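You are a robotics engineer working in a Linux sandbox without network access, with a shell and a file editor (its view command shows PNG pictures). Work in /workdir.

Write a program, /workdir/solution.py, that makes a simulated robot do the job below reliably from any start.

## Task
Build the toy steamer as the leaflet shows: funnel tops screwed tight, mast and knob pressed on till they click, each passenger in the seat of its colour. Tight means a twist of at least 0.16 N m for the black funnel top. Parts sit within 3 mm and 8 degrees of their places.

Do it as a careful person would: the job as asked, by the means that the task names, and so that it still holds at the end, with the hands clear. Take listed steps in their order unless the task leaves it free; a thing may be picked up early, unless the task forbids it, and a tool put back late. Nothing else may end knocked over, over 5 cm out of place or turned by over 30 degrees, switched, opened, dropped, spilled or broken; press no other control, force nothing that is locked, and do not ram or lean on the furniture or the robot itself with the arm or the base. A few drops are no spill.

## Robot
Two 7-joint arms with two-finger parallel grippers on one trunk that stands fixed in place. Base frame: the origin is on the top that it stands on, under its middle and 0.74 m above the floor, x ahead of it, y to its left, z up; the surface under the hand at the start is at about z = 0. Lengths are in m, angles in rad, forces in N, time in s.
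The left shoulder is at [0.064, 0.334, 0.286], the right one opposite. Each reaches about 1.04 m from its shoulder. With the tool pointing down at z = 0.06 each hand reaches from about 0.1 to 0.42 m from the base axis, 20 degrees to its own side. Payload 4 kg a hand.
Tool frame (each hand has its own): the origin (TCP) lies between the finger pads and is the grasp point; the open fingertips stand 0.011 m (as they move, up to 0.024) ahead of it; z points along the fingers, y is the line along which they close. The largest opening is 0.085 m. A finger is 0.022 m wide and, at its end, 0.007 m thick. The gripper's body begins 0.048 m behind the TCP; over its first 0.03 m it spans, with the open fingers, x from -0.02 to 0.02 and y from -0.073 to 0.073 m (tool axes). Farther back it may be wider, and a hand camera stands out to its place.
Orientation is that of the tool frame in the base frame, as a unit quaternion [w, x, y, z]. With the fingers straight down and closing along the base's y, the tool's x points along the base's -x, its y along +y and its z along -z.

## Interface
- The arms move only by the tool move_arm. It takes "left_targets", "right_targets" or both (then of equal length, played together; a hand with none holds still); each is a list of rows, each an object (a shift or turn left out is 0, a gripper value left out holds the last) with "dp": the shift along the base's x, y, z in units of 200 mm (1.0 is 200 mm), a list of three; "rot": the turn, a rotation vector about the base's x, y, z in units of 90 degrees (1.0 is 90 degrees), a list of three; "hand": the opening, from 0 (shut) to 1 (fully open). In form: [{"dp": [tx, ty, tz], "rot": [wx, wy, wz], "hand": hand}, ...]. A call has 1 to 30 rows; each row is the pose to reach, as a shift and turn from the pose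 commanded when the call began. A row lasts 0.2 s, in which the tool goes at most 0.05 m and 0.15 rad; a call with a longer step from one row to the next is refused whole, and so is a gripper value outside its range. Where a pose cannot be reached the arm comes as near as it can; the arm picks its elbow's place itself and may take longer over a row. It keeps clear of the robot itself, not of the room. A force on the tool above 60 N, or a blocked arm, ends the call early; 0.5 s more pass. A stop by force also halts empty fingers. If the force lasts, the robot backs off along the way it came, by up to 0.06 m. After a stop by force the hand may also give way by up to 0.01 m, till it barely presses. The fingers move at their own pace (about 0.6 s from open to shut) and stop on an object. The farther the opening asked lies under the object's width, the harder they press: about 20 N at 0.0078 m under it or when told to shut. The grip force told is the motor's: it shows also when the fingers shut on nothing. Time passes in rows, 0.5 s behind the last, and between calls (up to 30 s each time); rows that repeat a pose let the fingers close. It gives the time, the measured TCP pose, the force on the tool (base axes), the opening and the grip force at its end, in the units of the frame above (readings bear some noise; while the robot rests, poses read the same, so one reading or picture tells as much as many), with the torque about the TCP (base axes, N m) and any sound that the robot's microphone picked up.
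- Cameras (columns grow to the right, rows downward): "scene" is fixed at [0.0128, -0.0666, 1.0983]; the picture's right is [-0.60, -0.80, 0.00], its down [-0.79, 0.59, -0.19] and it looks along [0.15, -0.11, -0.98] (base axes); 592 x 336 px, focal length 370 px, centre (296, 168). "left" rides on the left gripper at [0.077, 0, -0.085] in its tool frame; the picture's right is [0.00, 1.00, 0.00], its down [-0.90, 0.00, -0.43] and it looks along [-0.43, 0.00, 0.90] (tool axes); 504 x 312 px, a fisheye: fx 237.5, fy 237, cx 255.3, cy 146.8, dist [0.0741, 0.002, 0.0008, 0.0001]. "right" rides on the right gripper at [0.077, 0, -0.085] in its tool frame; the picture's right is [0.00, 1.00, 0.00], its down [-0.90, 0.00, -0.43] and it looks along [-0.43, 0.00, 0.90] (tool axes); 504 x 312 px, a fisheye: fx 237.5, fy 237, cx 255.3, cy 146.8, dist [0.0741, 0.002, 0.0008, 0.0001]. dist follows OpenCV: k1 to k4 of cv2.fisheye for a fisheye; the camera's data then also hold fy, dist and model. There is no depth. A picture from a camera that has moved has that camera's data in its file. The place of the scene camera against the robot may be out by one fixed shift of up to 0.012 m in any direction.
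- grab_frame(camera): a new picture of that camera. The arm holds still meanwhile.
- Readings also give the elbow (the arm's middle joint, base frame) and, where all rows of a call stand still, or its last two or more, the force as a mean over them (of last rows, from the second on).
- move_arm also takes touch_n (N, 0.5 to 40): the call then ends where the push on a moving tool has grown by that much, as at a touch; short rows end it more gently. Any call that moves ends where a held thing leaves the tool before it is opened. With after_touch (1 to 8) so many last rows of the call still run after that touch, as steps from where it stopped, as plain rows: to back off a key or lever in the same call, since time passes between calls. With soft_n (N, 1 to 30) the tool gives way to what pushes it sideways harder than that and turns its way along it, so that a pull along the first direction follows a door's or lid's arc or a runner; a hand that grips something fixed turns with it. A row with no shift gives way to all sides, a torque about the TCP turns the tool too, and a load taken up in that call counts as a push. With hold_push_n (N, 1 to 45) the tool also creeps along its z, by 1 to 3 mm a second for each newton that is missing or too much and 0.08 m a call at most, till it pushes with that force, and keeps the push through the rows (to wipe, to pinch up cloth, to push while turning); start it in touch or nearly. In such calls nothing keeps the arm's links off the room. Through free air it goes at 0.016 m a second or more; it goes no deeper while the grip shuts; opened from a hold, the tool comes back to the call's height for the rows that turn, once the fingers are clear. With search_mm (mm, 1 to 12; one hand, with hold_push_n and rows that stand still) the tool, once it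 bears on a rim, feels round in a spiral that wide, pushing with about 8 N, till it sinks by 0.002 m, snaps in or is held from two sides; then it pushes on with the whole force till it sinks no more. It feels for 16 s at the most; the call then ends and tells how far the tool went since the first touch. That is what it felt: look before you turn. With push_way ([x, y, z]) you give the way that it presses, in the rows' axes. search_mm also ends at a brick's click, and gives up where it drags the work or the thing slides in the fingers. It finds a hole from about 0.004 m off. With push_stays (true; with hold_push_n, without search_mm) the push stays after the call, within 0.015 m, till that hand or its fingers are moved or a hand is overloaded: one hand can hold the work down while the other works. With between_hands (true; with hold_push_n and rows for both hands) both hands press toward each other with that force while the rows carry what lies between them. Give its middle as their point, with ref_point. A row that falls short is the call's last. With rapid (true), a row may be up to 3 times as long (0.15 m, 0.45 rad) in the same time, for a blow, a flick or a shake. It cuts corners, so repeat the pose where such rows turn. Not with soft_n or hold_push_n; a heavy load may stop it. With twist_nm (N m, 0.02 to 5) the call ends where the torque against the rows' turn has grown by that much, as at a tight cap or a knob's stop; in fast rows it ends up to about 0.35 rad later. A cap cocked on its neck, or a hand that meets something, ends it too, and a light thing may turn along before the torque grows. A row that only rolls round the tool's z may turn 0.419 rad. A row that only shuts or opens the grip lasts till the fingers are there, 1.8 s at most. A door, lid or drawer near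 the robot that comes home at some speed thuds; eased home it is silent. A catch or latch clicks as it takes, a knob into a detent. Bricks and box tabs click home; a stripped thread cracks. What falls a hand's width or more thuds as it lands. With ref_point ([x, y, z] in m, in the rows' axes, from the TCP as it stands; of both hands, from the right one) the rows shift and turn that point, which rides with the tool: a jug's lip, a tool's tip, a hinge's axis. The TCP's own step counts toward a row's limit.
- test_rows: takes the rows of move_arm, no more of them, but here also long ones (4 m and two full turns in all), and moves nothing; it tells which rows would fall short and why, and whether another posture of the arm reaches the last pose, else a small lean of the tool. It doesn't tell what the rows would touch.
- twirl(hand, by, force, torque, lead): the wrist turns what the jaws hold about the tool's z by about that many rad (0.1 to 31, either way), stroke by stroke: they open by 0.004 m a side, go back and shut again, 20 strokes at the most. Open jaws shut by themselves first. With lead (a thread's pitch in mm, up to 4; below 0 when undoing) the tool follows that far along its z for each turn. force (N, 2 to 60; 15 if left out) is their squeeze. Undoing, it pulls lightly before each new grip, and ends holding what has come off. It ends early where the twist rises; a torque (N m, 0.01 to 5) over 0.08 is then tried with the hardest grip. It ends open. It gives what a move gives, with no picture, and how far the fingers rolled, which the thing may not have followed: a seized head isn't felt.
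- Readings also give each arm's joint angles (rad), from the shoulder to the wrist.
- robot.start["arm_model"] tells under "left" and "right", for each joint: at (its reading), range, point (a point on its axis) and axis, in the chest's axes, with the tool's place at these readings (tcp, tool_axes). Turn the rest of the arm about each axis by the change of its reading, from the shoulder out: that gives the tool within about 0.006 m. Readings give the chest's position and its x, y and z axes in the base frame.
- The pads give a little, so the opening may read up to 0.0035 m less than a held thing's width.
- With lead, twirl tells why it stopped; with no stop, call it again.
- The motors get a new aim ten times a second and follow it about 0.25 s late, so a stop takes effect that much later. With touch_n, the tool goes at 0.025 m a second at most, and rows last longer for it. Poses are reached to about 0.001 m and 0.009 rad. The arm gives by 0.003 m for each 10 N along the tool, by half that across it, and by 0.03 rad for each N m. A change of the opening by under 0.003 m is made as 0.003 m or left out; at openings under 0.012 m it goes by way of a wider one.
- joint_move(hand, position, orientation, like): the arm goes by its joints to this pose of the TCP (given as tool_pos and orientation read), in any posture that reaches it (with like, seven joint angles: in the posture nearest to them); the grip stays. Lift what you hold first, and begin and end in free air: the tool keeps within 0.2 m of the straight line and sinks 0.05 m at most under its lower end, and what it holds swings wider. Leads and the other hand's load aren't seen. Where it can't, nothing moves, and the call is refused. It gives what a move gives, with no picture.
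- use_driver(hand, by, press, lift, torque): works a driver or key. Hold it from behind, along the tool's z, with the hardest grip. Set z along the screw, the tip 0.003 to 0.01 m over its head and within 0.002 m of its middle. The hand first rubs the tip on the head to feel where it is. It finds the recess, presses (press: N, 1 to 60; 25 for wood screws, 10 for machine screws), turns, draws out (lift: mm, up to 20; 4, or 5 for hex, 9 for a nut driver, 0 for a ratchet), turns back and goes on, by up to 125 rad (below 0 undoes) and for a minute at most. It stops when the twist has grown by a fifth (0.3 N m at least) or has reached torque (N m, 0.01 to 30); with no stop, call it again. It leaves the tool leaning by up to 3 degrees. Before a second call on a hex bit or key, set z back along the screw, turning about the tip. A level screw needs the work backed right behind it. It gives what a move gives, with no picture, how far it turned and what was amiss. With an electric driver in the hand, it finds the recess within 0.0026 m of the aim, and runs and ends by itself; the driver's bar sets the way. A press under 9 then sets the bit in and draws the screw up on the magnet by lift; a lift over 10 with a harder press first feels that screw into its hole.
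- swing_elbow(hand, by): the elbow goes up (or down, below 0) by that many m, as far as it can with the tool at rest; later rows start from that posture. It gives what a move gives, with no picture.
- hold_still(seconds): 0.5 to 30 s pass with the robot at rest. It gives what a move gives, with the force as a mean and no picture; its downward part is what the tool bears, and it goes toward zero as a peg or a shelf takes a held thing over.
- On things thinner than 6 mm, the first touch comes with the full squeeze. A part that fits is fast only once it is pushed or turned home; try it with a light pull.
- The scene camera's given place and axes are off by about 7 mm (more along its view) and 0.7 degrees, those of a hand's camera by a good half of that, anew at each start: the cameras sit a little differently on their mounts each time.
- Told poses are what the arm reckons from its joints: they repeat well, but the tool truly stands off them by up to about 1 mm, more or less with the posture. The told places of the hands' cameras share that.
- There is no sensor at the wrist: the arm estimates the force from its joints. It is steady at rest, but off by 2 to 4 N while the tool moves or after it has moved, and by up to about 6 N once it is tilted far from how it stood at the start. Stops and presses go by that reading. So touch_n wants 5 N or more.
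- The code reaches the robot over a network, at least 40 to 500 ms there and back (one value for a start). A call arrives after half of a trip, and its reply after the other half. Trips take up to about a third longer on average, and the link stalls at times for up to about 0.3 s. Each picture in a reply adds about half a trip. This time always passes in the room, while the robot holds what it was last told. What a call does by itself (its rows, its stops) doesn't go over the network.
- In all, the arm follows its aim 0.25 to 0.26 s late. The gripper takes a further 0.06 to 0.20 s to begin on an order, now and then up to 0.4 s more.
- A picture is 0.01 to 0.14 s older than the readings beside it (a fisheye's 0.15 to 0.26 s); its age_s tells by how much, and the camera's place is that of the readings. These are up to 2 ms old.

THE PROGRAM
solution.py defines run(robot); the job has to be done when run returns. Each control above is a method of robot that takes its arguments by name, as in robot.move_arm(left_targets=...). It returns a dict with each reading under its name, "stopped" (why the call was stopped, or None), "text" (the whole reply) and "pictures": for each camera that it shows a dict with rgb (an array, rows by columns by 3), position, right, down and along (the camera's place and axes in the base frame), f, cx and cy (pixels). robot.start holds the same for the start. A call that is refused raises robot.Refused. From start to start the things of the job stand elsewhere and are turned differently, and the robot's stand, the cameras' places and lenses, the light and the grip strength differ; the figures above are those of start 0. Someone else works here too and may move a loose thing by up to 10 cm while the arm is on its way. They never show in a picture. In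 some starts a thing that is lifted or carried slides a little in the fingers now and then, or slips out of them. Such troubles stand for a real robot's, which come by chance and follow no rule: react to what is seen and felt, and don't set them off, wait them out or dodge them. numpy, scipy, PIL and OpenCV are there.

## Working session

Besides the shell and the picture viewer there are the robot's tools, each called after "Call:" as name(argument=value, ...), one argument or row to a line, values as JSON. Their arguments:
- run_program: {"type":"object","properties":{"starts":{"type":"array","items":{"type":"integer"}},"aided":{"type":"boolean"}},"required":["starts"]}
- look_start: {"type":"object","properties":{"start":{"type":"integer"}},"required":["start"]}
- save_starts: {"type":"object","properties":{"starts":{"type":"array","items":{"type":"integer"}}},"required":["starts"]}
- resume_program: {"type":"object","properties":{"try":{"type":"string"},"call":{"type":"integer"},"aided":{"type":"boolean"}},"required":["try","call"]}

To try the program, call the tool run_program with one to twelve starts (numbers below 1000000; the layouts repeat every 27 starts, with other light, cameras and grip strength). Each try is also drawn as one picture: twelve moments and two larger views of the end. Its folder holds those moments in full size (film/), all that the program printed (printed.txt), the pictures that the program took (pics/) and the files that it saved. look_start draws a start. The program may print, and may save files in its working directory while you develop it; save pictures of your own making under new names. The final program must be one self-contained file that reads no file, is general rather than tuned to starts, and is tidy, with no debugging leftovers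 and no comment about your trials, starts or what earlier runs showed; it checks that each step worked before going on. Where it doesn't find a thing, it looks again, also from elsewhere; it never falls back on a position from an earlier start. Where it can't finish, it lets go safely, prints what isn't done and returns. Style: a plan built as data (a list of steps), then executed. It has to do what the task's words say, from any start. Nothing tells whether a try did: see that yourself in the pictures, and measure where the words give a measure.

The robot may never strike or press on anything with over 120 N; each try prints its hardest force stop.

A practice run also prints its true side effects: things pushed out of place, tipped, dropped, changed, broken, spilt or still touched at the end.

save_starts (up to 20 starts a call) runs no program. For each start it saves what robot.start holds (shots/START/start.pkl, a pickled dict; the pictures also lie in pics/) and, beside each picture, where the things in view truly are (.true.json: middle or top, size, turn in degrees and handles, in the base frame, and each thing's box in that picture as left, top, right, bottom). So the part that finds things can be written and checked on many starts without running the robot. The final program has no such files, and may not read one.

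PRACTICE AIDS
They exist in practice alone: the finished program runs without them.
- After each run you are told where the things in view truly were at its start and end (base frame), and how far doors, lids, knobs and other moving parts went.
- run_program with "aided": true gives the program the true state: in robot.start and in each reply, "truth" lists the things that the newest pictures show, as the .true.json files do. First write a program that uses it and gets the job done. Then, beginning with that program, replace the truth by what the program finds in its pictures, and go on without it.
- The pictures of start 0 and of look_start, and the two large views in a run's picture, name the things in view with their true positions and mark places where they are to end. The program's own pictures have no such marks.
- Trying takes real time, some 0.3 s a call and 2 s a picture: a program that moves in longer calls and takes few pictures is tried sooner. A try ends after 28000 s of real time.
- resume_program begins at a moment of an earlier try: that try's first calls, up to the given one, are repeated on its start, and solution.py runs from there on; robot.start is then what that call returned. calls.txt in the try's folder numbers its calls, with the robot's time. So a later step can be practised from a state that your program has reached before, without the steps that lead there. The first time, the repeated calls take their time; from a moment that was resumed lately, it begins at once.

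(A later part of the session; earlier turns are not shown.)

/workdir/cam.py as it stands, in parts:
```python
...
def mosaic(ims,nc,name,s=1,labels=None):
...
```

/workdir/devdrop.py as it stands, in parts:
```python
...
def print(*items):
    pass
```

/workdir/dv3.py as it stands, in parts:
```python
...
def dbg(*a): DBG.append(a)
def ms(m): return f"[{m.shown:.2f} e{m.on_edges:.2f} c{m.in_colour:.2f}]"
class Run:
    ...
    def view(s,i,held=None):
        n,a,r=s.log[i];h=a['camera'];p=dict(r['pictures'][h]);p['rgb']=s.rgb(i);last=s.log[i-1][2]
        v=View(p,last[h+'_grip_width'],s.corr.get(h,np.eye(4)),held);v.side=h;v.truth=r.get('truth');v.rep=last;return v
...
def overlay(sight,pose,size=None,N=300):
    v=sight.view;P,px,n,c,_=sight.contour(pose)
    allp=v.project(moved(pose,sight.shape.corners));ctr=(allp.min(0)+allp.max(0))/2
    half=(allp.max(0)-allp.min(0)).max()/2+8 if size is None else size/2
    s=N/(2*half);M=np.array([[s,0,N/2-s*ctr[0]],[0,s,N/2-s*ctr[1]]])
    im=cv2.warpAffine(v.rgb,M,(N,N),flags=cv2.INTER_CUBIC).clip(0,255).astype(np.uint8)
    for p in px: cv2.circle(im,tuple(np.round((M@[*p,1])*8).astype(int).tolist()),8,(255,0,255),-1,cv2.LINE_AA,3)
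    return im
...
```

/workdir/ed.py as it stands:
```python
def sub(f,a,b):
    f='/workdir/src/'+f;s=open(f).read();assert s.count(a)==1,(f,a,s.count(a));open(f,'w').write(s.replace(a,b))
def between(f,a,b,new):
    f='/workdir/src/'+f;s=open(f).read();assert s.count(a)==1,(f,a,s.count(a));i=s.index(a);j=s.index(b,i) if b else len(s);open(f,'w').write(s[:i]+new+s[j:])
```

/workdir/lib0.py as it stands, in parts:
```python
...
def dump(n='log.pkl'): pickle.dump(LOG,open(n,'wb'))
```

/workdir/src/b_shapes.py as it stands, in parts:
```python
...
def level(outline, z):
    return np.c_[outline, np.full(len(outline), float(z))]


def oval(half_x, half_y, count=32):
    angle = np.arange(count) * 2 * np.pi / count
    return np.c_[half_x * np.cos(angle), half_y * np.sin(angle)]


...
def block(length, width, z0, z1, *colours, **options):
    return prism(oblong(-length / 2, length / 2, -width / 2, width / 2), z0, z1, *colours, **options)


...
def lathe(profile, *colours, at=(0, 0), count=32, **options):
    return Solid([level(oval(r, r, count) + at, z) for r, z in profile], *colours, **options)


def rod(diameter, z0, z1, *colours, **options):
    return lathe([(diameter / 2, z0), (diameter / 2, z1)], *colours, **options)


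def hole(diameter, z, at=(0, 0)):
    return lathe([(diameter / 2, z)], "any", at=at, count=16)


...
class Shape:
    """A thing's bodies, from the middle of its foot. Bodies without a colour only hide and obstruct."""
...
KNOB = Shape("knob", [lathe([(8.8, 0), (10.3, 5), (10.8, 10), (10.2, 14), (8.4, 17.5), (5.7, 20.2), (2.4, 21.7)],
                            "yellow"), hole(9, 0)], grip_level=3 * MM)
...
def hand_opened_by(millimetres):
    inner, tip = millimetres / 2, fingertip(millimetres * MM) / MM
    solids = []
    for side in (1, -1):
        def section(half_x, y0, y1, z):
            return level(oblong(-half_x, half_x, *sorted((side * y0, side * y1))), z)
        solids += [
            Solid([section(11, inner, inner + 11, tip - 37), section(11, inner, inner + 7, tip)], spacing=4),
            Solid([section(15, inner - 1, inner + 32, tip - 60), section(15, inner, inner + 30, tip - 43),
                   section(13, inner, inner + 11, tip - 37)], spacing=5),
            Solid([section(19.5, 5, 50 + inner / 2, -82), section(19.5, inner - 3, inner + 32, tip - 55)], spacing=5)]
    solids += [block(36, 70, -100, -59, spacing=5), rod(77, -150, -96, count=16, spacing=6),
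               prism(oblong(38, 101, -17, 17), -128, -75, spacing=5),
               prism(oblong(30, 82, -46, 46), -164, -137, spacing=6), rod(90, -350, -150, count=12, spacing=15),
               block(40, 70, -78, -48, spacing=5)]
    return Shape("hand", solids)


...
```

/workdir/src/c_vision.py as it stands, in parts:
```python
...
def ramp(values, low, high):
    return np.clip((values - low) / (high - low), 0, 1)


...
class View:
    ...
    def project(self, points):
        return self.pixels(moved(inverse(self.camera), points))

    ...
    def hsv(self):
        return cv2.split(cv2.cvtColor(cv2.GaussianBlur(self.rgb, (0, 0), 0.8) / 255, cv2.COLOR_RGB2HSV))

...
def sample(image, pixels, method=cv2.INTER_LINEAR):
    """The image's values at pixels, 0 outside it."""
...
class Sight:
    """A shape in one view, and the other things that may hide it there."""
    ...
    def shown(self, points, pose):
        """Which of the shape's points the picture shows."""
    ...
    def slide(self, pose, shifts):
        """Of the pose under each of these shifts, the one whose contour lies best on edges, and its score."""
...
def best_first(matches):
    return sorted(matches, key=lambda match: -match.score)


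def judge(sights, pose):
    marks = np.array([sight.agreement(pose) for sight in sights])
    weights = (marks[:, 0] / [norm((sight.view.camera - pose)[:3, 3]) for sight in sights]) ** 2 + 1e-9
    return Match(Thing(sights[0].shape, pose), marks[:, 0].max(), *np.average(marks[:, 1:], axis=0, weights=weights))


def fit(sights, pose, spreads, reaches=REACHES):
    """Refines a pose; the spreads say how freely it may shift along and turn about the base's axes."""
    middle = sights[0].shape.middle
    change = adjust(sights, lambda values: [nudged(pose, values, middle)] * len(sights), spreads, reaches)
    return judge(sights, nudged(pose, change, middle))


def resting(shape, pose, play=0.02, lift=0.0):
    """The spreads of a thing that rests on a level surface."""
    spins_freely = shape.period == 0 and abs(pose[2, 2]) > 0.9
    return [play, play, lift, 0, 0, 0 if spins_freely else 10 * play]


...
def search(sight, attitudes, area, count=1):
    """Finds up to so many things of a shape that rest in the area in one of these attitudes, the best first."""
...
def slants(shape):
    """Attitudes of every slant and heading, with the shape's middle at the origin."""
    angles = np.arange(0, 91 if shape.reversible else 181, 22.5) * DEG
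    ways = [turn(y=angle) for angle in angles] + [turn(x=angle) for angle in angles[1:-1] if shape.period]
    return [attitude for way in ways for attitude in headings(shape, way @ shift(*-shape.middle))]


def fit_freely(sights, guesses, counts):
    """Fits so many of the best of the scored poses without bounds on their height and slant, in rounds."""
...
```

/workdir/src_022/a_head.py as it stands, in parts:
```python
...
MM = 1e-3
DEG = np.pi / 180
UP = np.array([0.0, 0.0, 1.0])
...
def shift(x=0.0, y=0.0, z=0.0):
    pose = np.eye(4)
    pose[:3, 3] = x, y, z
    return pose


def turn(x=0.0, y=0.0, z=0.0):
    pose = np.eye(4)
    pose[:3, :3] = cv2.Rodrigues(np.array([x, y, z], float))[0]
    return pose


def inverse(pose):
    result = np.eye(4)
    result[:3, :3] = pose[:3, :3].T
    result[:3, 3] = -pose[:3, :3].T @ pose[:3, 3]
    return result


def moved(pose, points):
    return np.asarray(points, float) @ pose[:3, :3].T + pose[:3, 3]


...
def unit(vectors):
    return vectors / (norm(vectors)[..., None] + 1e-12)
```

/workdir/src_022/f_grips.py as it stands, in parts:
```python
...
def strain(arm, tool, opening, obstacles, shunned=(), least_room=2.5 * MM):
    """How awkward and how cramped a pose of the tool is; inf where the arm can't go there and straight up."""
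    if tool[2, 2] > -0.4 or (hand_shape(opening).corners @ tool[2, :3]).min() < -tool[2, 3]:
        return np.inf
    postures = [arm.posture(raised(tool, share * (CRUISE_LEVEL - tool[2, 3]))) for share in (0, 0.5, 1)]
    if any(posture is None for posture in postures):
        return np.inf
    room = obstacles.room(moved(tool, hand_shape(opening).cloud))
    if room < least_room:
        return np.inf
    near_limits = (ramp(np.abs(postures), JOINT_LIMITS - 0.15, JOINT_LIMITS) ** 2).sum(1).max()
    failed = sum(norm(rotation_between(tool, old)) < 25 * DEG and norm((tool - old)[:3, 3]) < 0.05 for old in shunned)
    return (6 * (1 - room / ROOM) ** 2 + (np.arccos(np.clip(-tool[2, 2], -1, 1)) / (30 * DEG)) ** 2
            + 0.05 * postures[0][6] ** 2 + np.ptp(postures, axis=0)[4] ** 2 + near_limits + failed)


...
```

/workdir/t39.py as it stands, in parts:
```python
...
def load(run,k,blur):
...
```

```bash
cd /workdir && cat > /tmp/e.py <<'EOF'
from ed import *
sub('b_shapes.py','''               block(40, 70, -78, -48, spacing=5)]''','''               block(40, 70, -78, -48, spacing=5), rod(110, -150, -82, count=24, spacing=6)]''')
sub('f_grips.py','''near_limits + failed)''','''near_limits + 3 * failed)''')
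EOF
python /tmp/e.py; cat > t42.py <<'EOF'
exec(open('/workdir/dv3.py').read())
def ends(v,pose,sh,bore):
    out=[]
    for z,n in ((0,-1),(sh.height,1)):
        eye=moved(inverse(pose),v.camera[:3,3])
        c=unit(eye-[0,0,z])[2]*n
        if c>0.4:
            a,b=(sample(v.hsv[2],v.project(moved(pose,level(oval(r*bore,r*bore,16),z)))).mean()*255 for r in (.23,.77))
            out.append(f"{'F' if n<0 else 'H'}{a:.0f}/{b:.0f}")
    return ''.join(out) or '-'
ims=[]
for run in ('024_start12','024_start89','024_start14','024_start23')+tuple(r.split('/')[-1] for r in sorted(glob.glob('runs/021_*'))):
    R=Run(run)
    for k,l in enumerate(R.dbg):
        if 'seen knob' in l and 'identify' in R.dbg[k-1]:
            i=int(l.split()[0]);p=np.array(re.search(r'\[(.*?)\]',l)[1].split(),float)*MM;tilt=float(l.split('] ')[1].split()[0])
            vs=[R.view(j) for j in R.frames if j<=i][-4:];sights=[Sight(v,KNOB) for v in vs]
            poses=[shift(*p)@a for a in slants(KNOB)]
            M=best_first(fit_freely(sights,[(judge(sights,q).score,q) for q in poses],(30,12)))
            print(run,i,'took',tilt,p*1000)
            got=[]
            for m in M:
                if all(m.thing.pose[:3,2]@g.thing.pose[:3,2]<.8 for g in got): got.append(m)
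            for m in got[:3]: print('    ',round(np.arccos(m.thing.pose[2,2])/DEG),m.thing.middle*1000,ms(m),f'{m.score:.2f}',[ends(v,m.thing.pose,KNOB,9*MM) for v in vs])
            if len(ims)<24: ims+=[overlay(s,got[0].thing.pose,N=150) for s in sights]
mosaic(ims,8,'/workdir/v/a.png',1)
EOF
python t42.py
```

```text
024_start12 754 took 20.77 [ 286.38 -357.6    14.39]
     21 [ 286.38 -357.57   14.41] [1.00 e0.94 c0.98] 1.53 ['H102/142', 'H148/135', 'H134/130', 'H93/200']
     77 [ 287.88 -356.92   11.36] [1.00 e0.78 c0.95] 1.35 ['H94/87', 'H104/93', '-', '-']
     76 [ 287.58 -356.24   10.93] [1.00 e0.77 c0.96] 1.35 ['-', 'H113/103', 'H107/97', '-']
024_start89 738 took 25.33 [ 299.25 -423.54   17.16]
     24 [ 299.26 -423.55   17.28] [1.00 e0.78 c0.91] 1.33 ['H242/219', 'H254/230', 'H255/244', 'H254/243']
     65 [ 298.47 -423.45   15.76] [1.00 e0.73 c0.91] 1.28 ['-', '-', 'H206/189', 'H232/215']
     56 [ 298.96 -423.6    16.48] [1.00 e0.73 c0.90] 1.27 ['H213/198', '-', '-', 'H245/233']
024_start89 779 took 90.0 [ 265.44 -394.21   15.8 ]
     10 [ 265.75 -393.32   17.55] [1.00 e0.80 c0.93] 1.36 ['H254/217', 'H255/248', 'H252/231', 'H251/234']
     86 [ 265.45 -394.31   16.07] [1.00 e0.77 c0.91] 1.31 ['H154/155', '-', 'F99/132', '-']
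024_start14 880 took 90.0 [ 292.17 -413.11   15.8 ]
     75 [ 292.07 -413.25   15.65] [1.00 e0.85 c0.82] 1.34 ['-', 'H176/168', 'H203/186', '-']
     14 [ 291.44 -414.27   18.08] [1.00 e0.80 c0.78] 1.27 ['H221/204', 'H229/217', 'H235/230', 'H227/211']
024_start23 885 took 0.0 [ 303.84 -444.43   15.85]
     4 [ 303.81 -444.25   16.12] [1.00 e0.96 c0.85] 1.47 ['H249/219', 'H245/231', 'H250/243', 'H246/236']
     42 [ 303.77 -444.18   15.76] [1.00 e0.77 c0.84] 1.27 ['-', 'H236/224', 'H246/225', 'H241/222']
     89 [ 303.79 -446.09   13.86] [1.00 e0.75 c0.80] 1.23 ['H130/142', '-', 'F176/183', '-']
021_start27 642 took 0.0 [ 303.77 -494.68   15.85]
     3 [ 303.77 -494.6    16.2 ] [1.00 e0.97 c0.98] 1.56 ['H209/165', 'H217/184', 'H214/188', 'H226/198']
     84 [ 303.85 -493.14   14.38] [1.00 e0.82 c0.92] 1.37 ['F97/103', '-', 'H156/149', '-']
     49 [ 303.65 -494.79   15.76] [1.00 e0.79 c0.96] 1.36 ['H151/142', 'H180/155', '-', 'H183/157']
021_start42 522 took 16.33 [ 264.2  -494.15   17.45]
     16 [ 264.21 -494.12   17.43] [1.00 e0.77 c0.88] 1.29 ['H220/189', 'H254/226', 'H232/210', 'H243/222']
     63 [ 264.78 -493.27   16.19] [1.00 e0.76 c0.87] 1.28 ['-', 'H217/193', 'H205/181', '-']
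     44 [ 264.16 -494.52   17.18] [1.00 e0.74 c0.89] 1.28 ['H192/156', '-', '-', 'H228/195']
021_start49 823 took 90.0 [ 207.68 -345.7    10.8 ]
     84 [ 207.78 -345.72   11.05] [1.00 e0.89 c0.97] 1.47 ['H110/105', 'H114/107', '-', 'H114/106']
021_start52 764 took 90.0 [ 206.52 -232.15   10.8 ]
     89 [ 206.51 -232.11   11.09] [1.00 e0.89 c0.99] 1.48 ['-', '-', 'F95/166', 'F118/169']
     49 [ 206.38 -231.79   10.84] [1.00 e0.85 c0.96] 1.43 ['H188/157', 'H180/144', '-', '-']
     8 [ 206.62 -231.28   11.96] [1.00 e0.83 c0.99] 1.43 ['H241/214', 'H223/186', 'H231/185', 'H213/168']
021_start52 832 took 90.0 [371.42 -84.93  10.8 ]
     63 [371.26 -84.84  10.91] [1.00 e0.73 c0.80] 1.21 ['H154/133', 'H167/129', '-', '-']
     90 [371.5  -84.54  10.4 ] [1.00 e0.70 c0.78] 1.17 ['-', 'H105/107', '-', 'F132/120']
     20 [370.56 -83.42  12.73] [1.00 e0.67 c0.78] 1.14 ['H136/111', 'H206/148', 'H198/158', 'H193/146']
```

View /workdir/v/a.png

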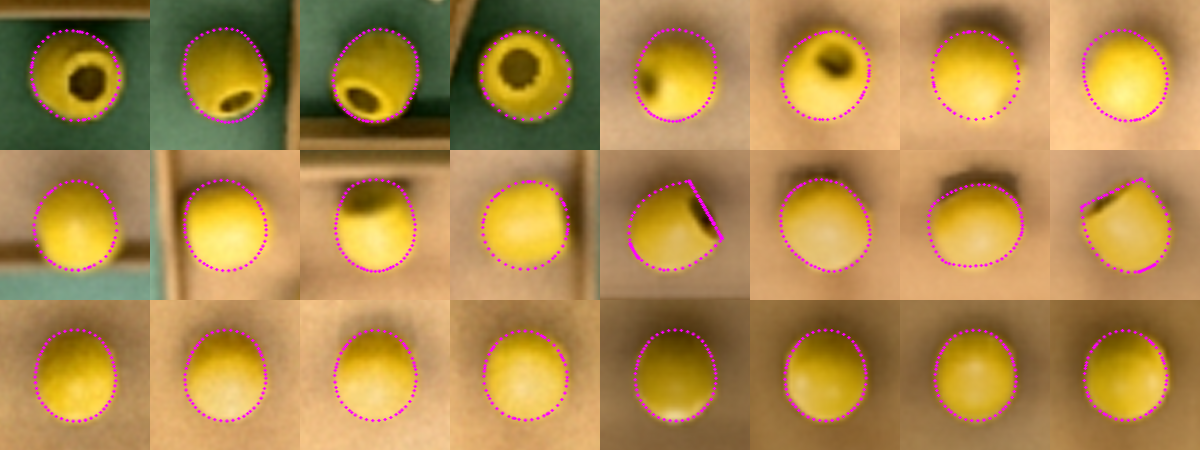

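```bash
cd /workdir; cat > t43.py <<'EOF'
exec(open('/workdir/dv3.py').read())
from scipy.optimize import minimize
def knob(r0,zc,R,H,rb=4.4,zn=None):
    a=np.array([-35,-12,12,35,55,75])*DEG
    prof=[(r0,0)]+[(R*np.cos(t),zc+(H-zc if t>0 else R)*np.sin(t)/(np.sin(75*DEG) if t>0 else 1)) for t in a]
    return Shape('knob',[lathe(prof,'yellow'),hole(2*rb,0)],bore=9*MM)
cases=[]
for run,i,p in (('024_start12',754,(287.3,-356.5,11)),('024_start89',738,(298.5,-423.5,16)),('024_start89',779,(265.4,-394.2,16)),('024_start14',880,(292.1,-413.2,16)),('021_start49',823,(207.7,-345.7,11)),('021_start52',764,(206.5,-232.1,11)),('021_start52',832,(371.4,-84.9,11))):
    R=Run(run);cases.append(([R.view(j) for j in R.frames if j<=i][-4:],np.array(p)*MM))
ups=[]
for run,i,p in (('024_start23',885,(303.8,-444.4)),('021_start27',642,(303.8,-494.7))):
    R=Run(run);ups.append(([R.view(j) for j in R.frames if j<=i][-4:],shift(*np.array([*p,5])*MM)))
if __name__=='__main__':
    K=knob(7,12,11,22.5)
    poses=[];ims=[]
    for vs,p in cases:
        S=[Sight(v,K) for v in vs]
        M=best_first(fit_freely(S,[(judge(S,shift(*p)@a).score,shift(*p)@a) for a in slants(K)],(20,6)))
        m=M[0];print(round(np.arccos(m.thing.pose[2,2])/DEG),m.thing.middle*1000,ms(m));poses.append(m.thing.pose);ims+=[overlay(s,m.thing.pose,N=150) for s in S]
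    pickle.dump(poses,open('/tmp/kp.pkl','wb'))
    mosaic(ims,8,'/workdir/v/a.png',1)
EOF
python t43.py
```

```text
52 [ 286.73 -357.32   12.91] [1.00 e0.90 c0.99]
5 [ 298.99 -423.64   15.91] [1.00 e0.79 c0.94]
25 [ 265.49 -393.14   16.35] [1.00 e0.81 c0.94]
58 [ 290.99 -413.94   16.44] [1.00 e0.85 c0.77]
95 [ 207.06 -345.43   10.89] [1.00 e0.83 c0.98]
14 [ 206.85 -231.05   11.15] [1.00 e0.86 c0.99]
58 [370.33 -83.82  11.36] [1.00 e0.71 c0.77]
```

View /workdir/v/a.png

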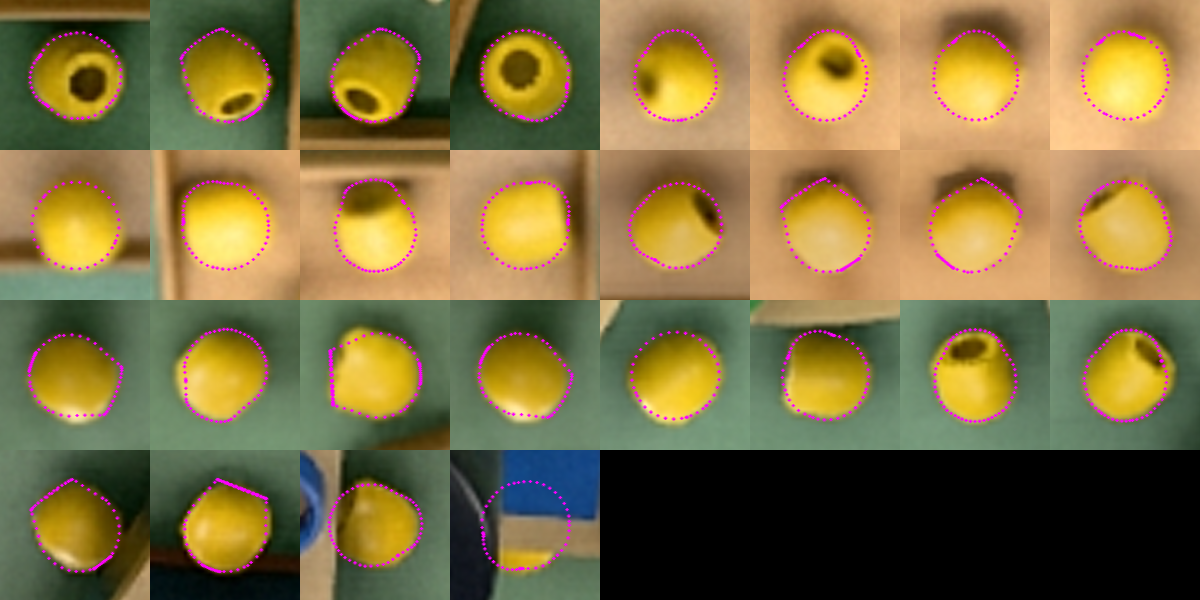

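```bash
cd /workdir && cat > /tmp/e.py <<'EOF'
from ed import *
between('c_vision.py','''        in_colour = np.concatenate(match).mean() if shown.any() else 0.0
''','''    def slide(self, pose, shifts):''','''        in_colour = np.concatenate(match).mean() if shown.any() else 0.0
        return share, on_edges, in_colour * (1 + 0.5 * self.bore_mark(pose, eye)) if self.shape.bore else in_colour

    def bore_mark(self, pose, eye):
        """From -1 to 1, how well the end that faces the eye bears the pose out: only the foot has the dark bore."""
        at_foot = eye[2] < 0
        end = 0.0 if at_foot else self.shape.height
        rings = [level(oval(radius, radius, 12), end) for radius in self.shape.bore * np.array([0.23, 0.68])]
        if abs(unit(eye - end * UP)[2]) < 0.3 or not self.shown(np.vstack(rings), pose).all():
            return 0.0
        middle, face = (sample(self.view.hsv[2], self.view.project(moved(pose, ring))).mean() + 0.01 for ring in rings)
        dark = ramp(middle / face, 0.9, 0.6)
        return 2 * dark - 1 if at_foot else -dark

''')
EOF
python /tmp/e.py; grep -n "def slide" src/c_vision.py; python t43.py
```

```text
227:    def slide(self, pose, shifts):
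52 [ 286.73 -357.32   12.91] [1.00 e0.90 c0.99]
5 [ 298.99 -423.64   15.91] [1.00 e0.79 c0.94]
25 [ 265.49 -393.14   16.35] [1.00 e0.81 c0.94]
80 [ 291.67 -413.44   15.79] [1.00 e0.79 c0.83]
95 [ 207.06 -345.43   10.89] [1.00 e0.83 c0.98]
14 [ 206.85 -231.05   11.15] [1.00 e0.86 c0.99]
26 [370.82 -84.65  10.27] [1.00 e0.64 c0.82]
```

View /workdir/v/a.png

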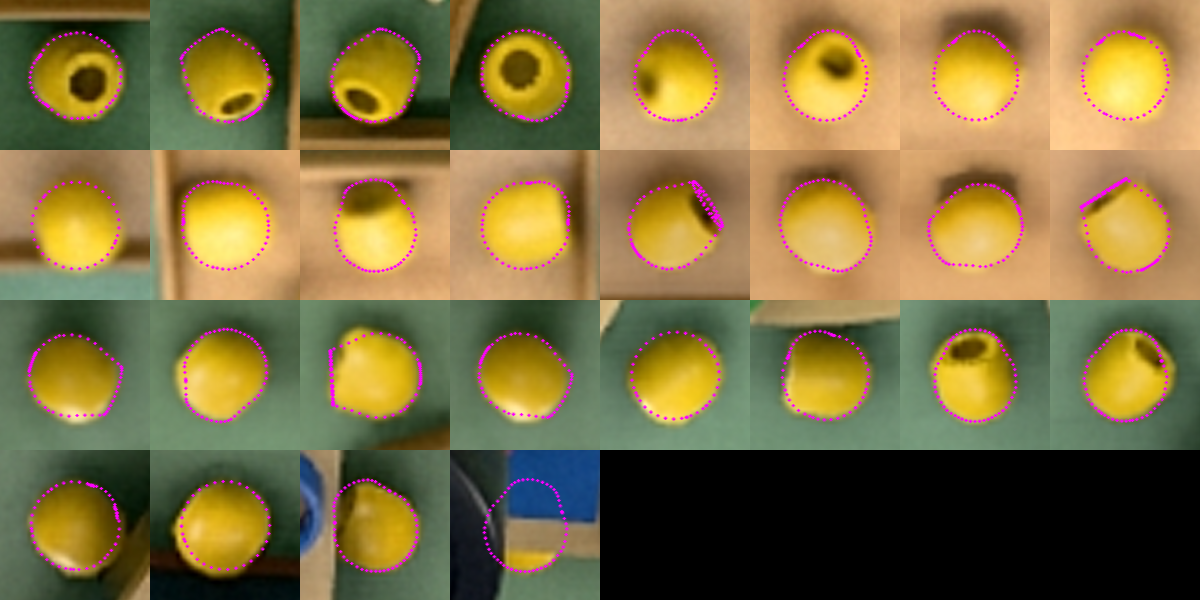

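```bash
cd /workdir && cat > t44.py <<'EOF'
src=open('/workdir/t43.py').read().split("if __name__")[0];exec(src)
K=knob(7,12,11,22.5)
def att(d):
    d=unit(d);return turn(z=np.arctan2(d[1],d[0]))@turn(y=np.arccos(d[2]))
n=600;k=np.arange(n)+.5;z=1-2*k/n;ph=k*2.39996;D=np.c_[np.sqrt(1-z*z)*np.cos(ph),np.sqrt(1-z*z)*np.sin(ph),z]
poses=[];ims=[]
for vs,p in cases[:6]:
    S=[Sight(v,K) for v in vs];best=[]
    for d in D:
        for r in (12,14):
            P=shift(*p)@att(d)@shift(z=-r*MM)
            best.append((sum(max(0,s.bore_mark(P,moved(inverse(P),s.view.camera[:3,3]))) for s in S),r,P))
    best.sort(key=lambda e:-e[0]);top=[e for e in best if e[0]>=best[0][0]-1e-6]
    d=unit(np.mean([e[2][:3,2] for e in top],0));P=shift(*p)@att(d)@shift(z=-np.mean([e[1] for e in top])*MM)
    m=fit(S,P,[.003]*3+[.1]*3);print(round(best[0][0],2),len(top),np.mean([e[1] for e in top]),round(np.arccos(d[2])/DEG),'->',round(np.arccos(m.thing.pose[2,2])/DEG),m.thing.middle*1000,ms(m))
    poses.append(m.thing.pose);ims+=[overlay(s,m.thing.pose,N=150) for s in S]
pickle.dump(poses,open('/tmp/kp.pkl','wb'))
mosaic(ims,8,'/workdir/v/a.png',1)
EOF
python t44.py
```

```text
3.21 1 12.0 160 -> 155 [ 287.22 -356.67   11.87] [1.00 e0.72 c1.27]
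1.0 6 12.666666666666666 123 -> 125 [ 299.42 -423.53   16.79] [1.00 e0.50 c0.94]
0.69 1 14.0 107 -> 109 [ 265.44 -392.95   16.21] [1.00 e0.57 c0.87]
1.05 1 12.0 106 -> 108 [ 291.51 -413.43   15.79] [1.00 e0.75 c0.86]
0.11 1 14.0 87 -> 86 [ 207.56 -344.92   10.9 ] [1.00 e0.65 c0.80]
1.27 1 12.0 99 -> 103 [ 206.66 -231.17   10.61] [1.00 e0.75 c1.15]
```

View /workdir/v/a.png

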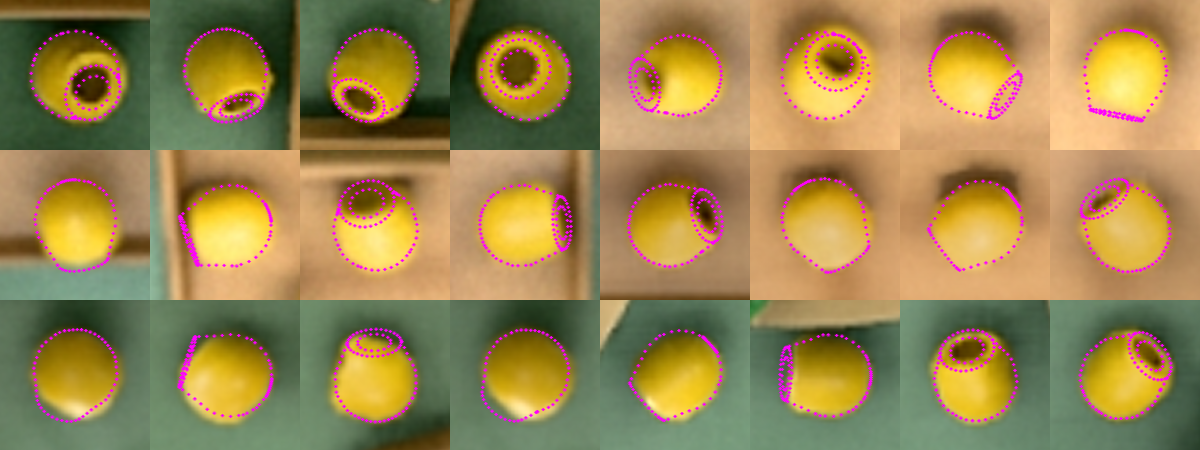

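```bash
cd /workdir; cat > t45.py <<'EOF'
src=open('/workdir/t43.py').read().split("if __name__")[0];exec(src)
poses=pickle.load(open('/tmp/kp.pkl','rb'))
def knob(r0,zc,R,H):
    a=np.array([-28,-8,14,36,56,76])*DEG
    prof=[(r0-1.2,0),(r0,.9)]+[(R*np.cos(t),zc+(H-zc if t>0 else R)*np.sin(t)/(np.sin(76*DEG) if t>0 else 1)) for t in a]
    return Shape('knob',[lathe(prof,'yellow'),hole(8.8,0)],bore=9*MM)
def ev(K,show=False):
    a=[fit([Sight(v,K) for v in vs],P,[.003]*3+[.15]*3,(3,3,2,1.5,1.5)) for (vs,_),P in zip(cases,poses)]
    b=[fit([Sight(v,K) for v in vs],P,resting(K,P)) for vs,P in ups]
    if show: print([(round(np.arccos(m.thing.pose[2,2])/DEG),round(moved(m.thing.pose,K.corners)[:,2].min()*1000,1),ms(m)) for m in a+b])
    return np.mean([m.on_edges for m in a]),np.mean([m.on_edges for m in b])
print('old',np.round(ev(KNOB),3))
res=[]
for r0,zc,R,H in product((6.8,7.6,8.4),(10.5,11.3,12.1),(10.6,10.9),(21.2,21.8,22.4)):
    e=ev(knob(r0,zc,R,H));res.append((round(sum(e),3),np.round(e,2).tolist(),r0,zc,R,H))
res.sort(reverse=True)
for r in res[:6]: print(r)
K=knob(*res[0][2:]);ev(K,True);print((K.solids[0].rings[:,0,[0,2]]*1000).round(1).tolist())
EOF
python t45.py
```

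```text
old [0.78 0.96]
(np.float64(1.714), [0.85, 0.86], 8.4, 10.5, 10.9, 21.2)
(np.float64(1.705), [0.85, 0.86], 8.4, 10.5, 10.9, 21.8)
(np.float64(1.671), [0.84, 0.83], 8.4, 10.5, 10.6, 21.2)
(np.float64(1.663), [0.81, 0.86], 8.4, 10.5, 10.9, 22.4)
(np.float64(1.662), [0.83, 0.83], 8.4, 10.5, 10.6, 21.8)
(np.float64(1.659), [0.83, 0.82], 8.4, 11.3, 10.9, 21.2)
[(150, np.float64(0.3), '[1.00 e0.90 c1.49]'), (119, np.float64(5.2), '[1.00 e0.79 c1.05]'), (102, np.float64(4.9), '[1.00 e0.79 c1.00]'), (98, np.float64(5.1), '[1.00 e0.93 c0.88]'), (75, np.float64(0.3), '[1.00 e0.75 c0.97]'), (90, np.float64(0.2), '[1.00 e0.95 c1.17]'), (0, np.float64(5.0), '[1.00 e0.88 c0.86]'), (0, np.float64(5.0), '[1.00 e0.84 c0.98]')]
[[7.2, 0.0], [8.4, 0.9], [9.6, 5.4], [10.8, 9.0], [10.6, 13.2], [8.8, 17.0], [6.1, 19.6], [2.6, 21.2]]
```

```bash
cd /workdir && ls && wc -l src/*.py && cat build.sh
```

```text
build.sh
cal12.pkl
cal25.npy
cal25b.npy
cam.py
devdrop.py
devexam.py
devtail.py
drops.py
dv.py
dv2.py
dv3.py
e1.py
ed.py
ex_common.py
fin.py
hc.pkl
hc2.py
ih.py
leaf.py
lg.py
lib0.py
m1.py
m2.py
m3.py
m4.py
m5.py
m6.py
meas.py
mont.py
o1.txt
o2.txt
off.py
pics
runs
shots
slides.py
sol_017.py
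solution.py
src
src_017
src_019
src_020
src_021
src_022
start0
t1.py
t10.py
t11.py
t12.py
t13.py
t14.py
t15.py
t16.py
t17.py
t18.py
t19.py
t2.py
t20.py
t21.py
t22.py
t23.py
t24.py
t25.py
t26.py
t27.py
t28.py
t29.py
t3.py
t30.py
t31.py
t32.py
t33.py
t34.py
t35.py
t36.py
t37.py
t38.py
t39.py
t4.py
t40.py
t41.py
t42.py
t43.py
t44.py
t45.py
t5.py
t6.py
t7.py
t8.py
t9.py
tab.py
tab.txt
tw.py
undef.py
v
    76 src/a_head.py
   308 src/b_shapes.py
   486 src/c_vision.py
   206 src/d_arm.py
   230 src/e_scene.py
   234 src/f_grips.py
   480 src/g_builder.py
    73 src/h_plan.py
  2093 total
#!/bin/bash
# build.sh dev|final|drop P ONLY
cd /workdir
if [ "$1" = final ]; then cat src/*.py | grep -v '#DBG' > solution.py
elif [ "$1" = drop ]; then cat src/*.py devtail.py > solution.py; sed "s/@P@/$2/; s/@ONLY@/$3/" devdrop.py >> solution.py
else cat src/*.py devtail.py > solution.py; fi
python -c "import ast;ast.parse(open('solution.py').read())" && wc -l solution.py
```

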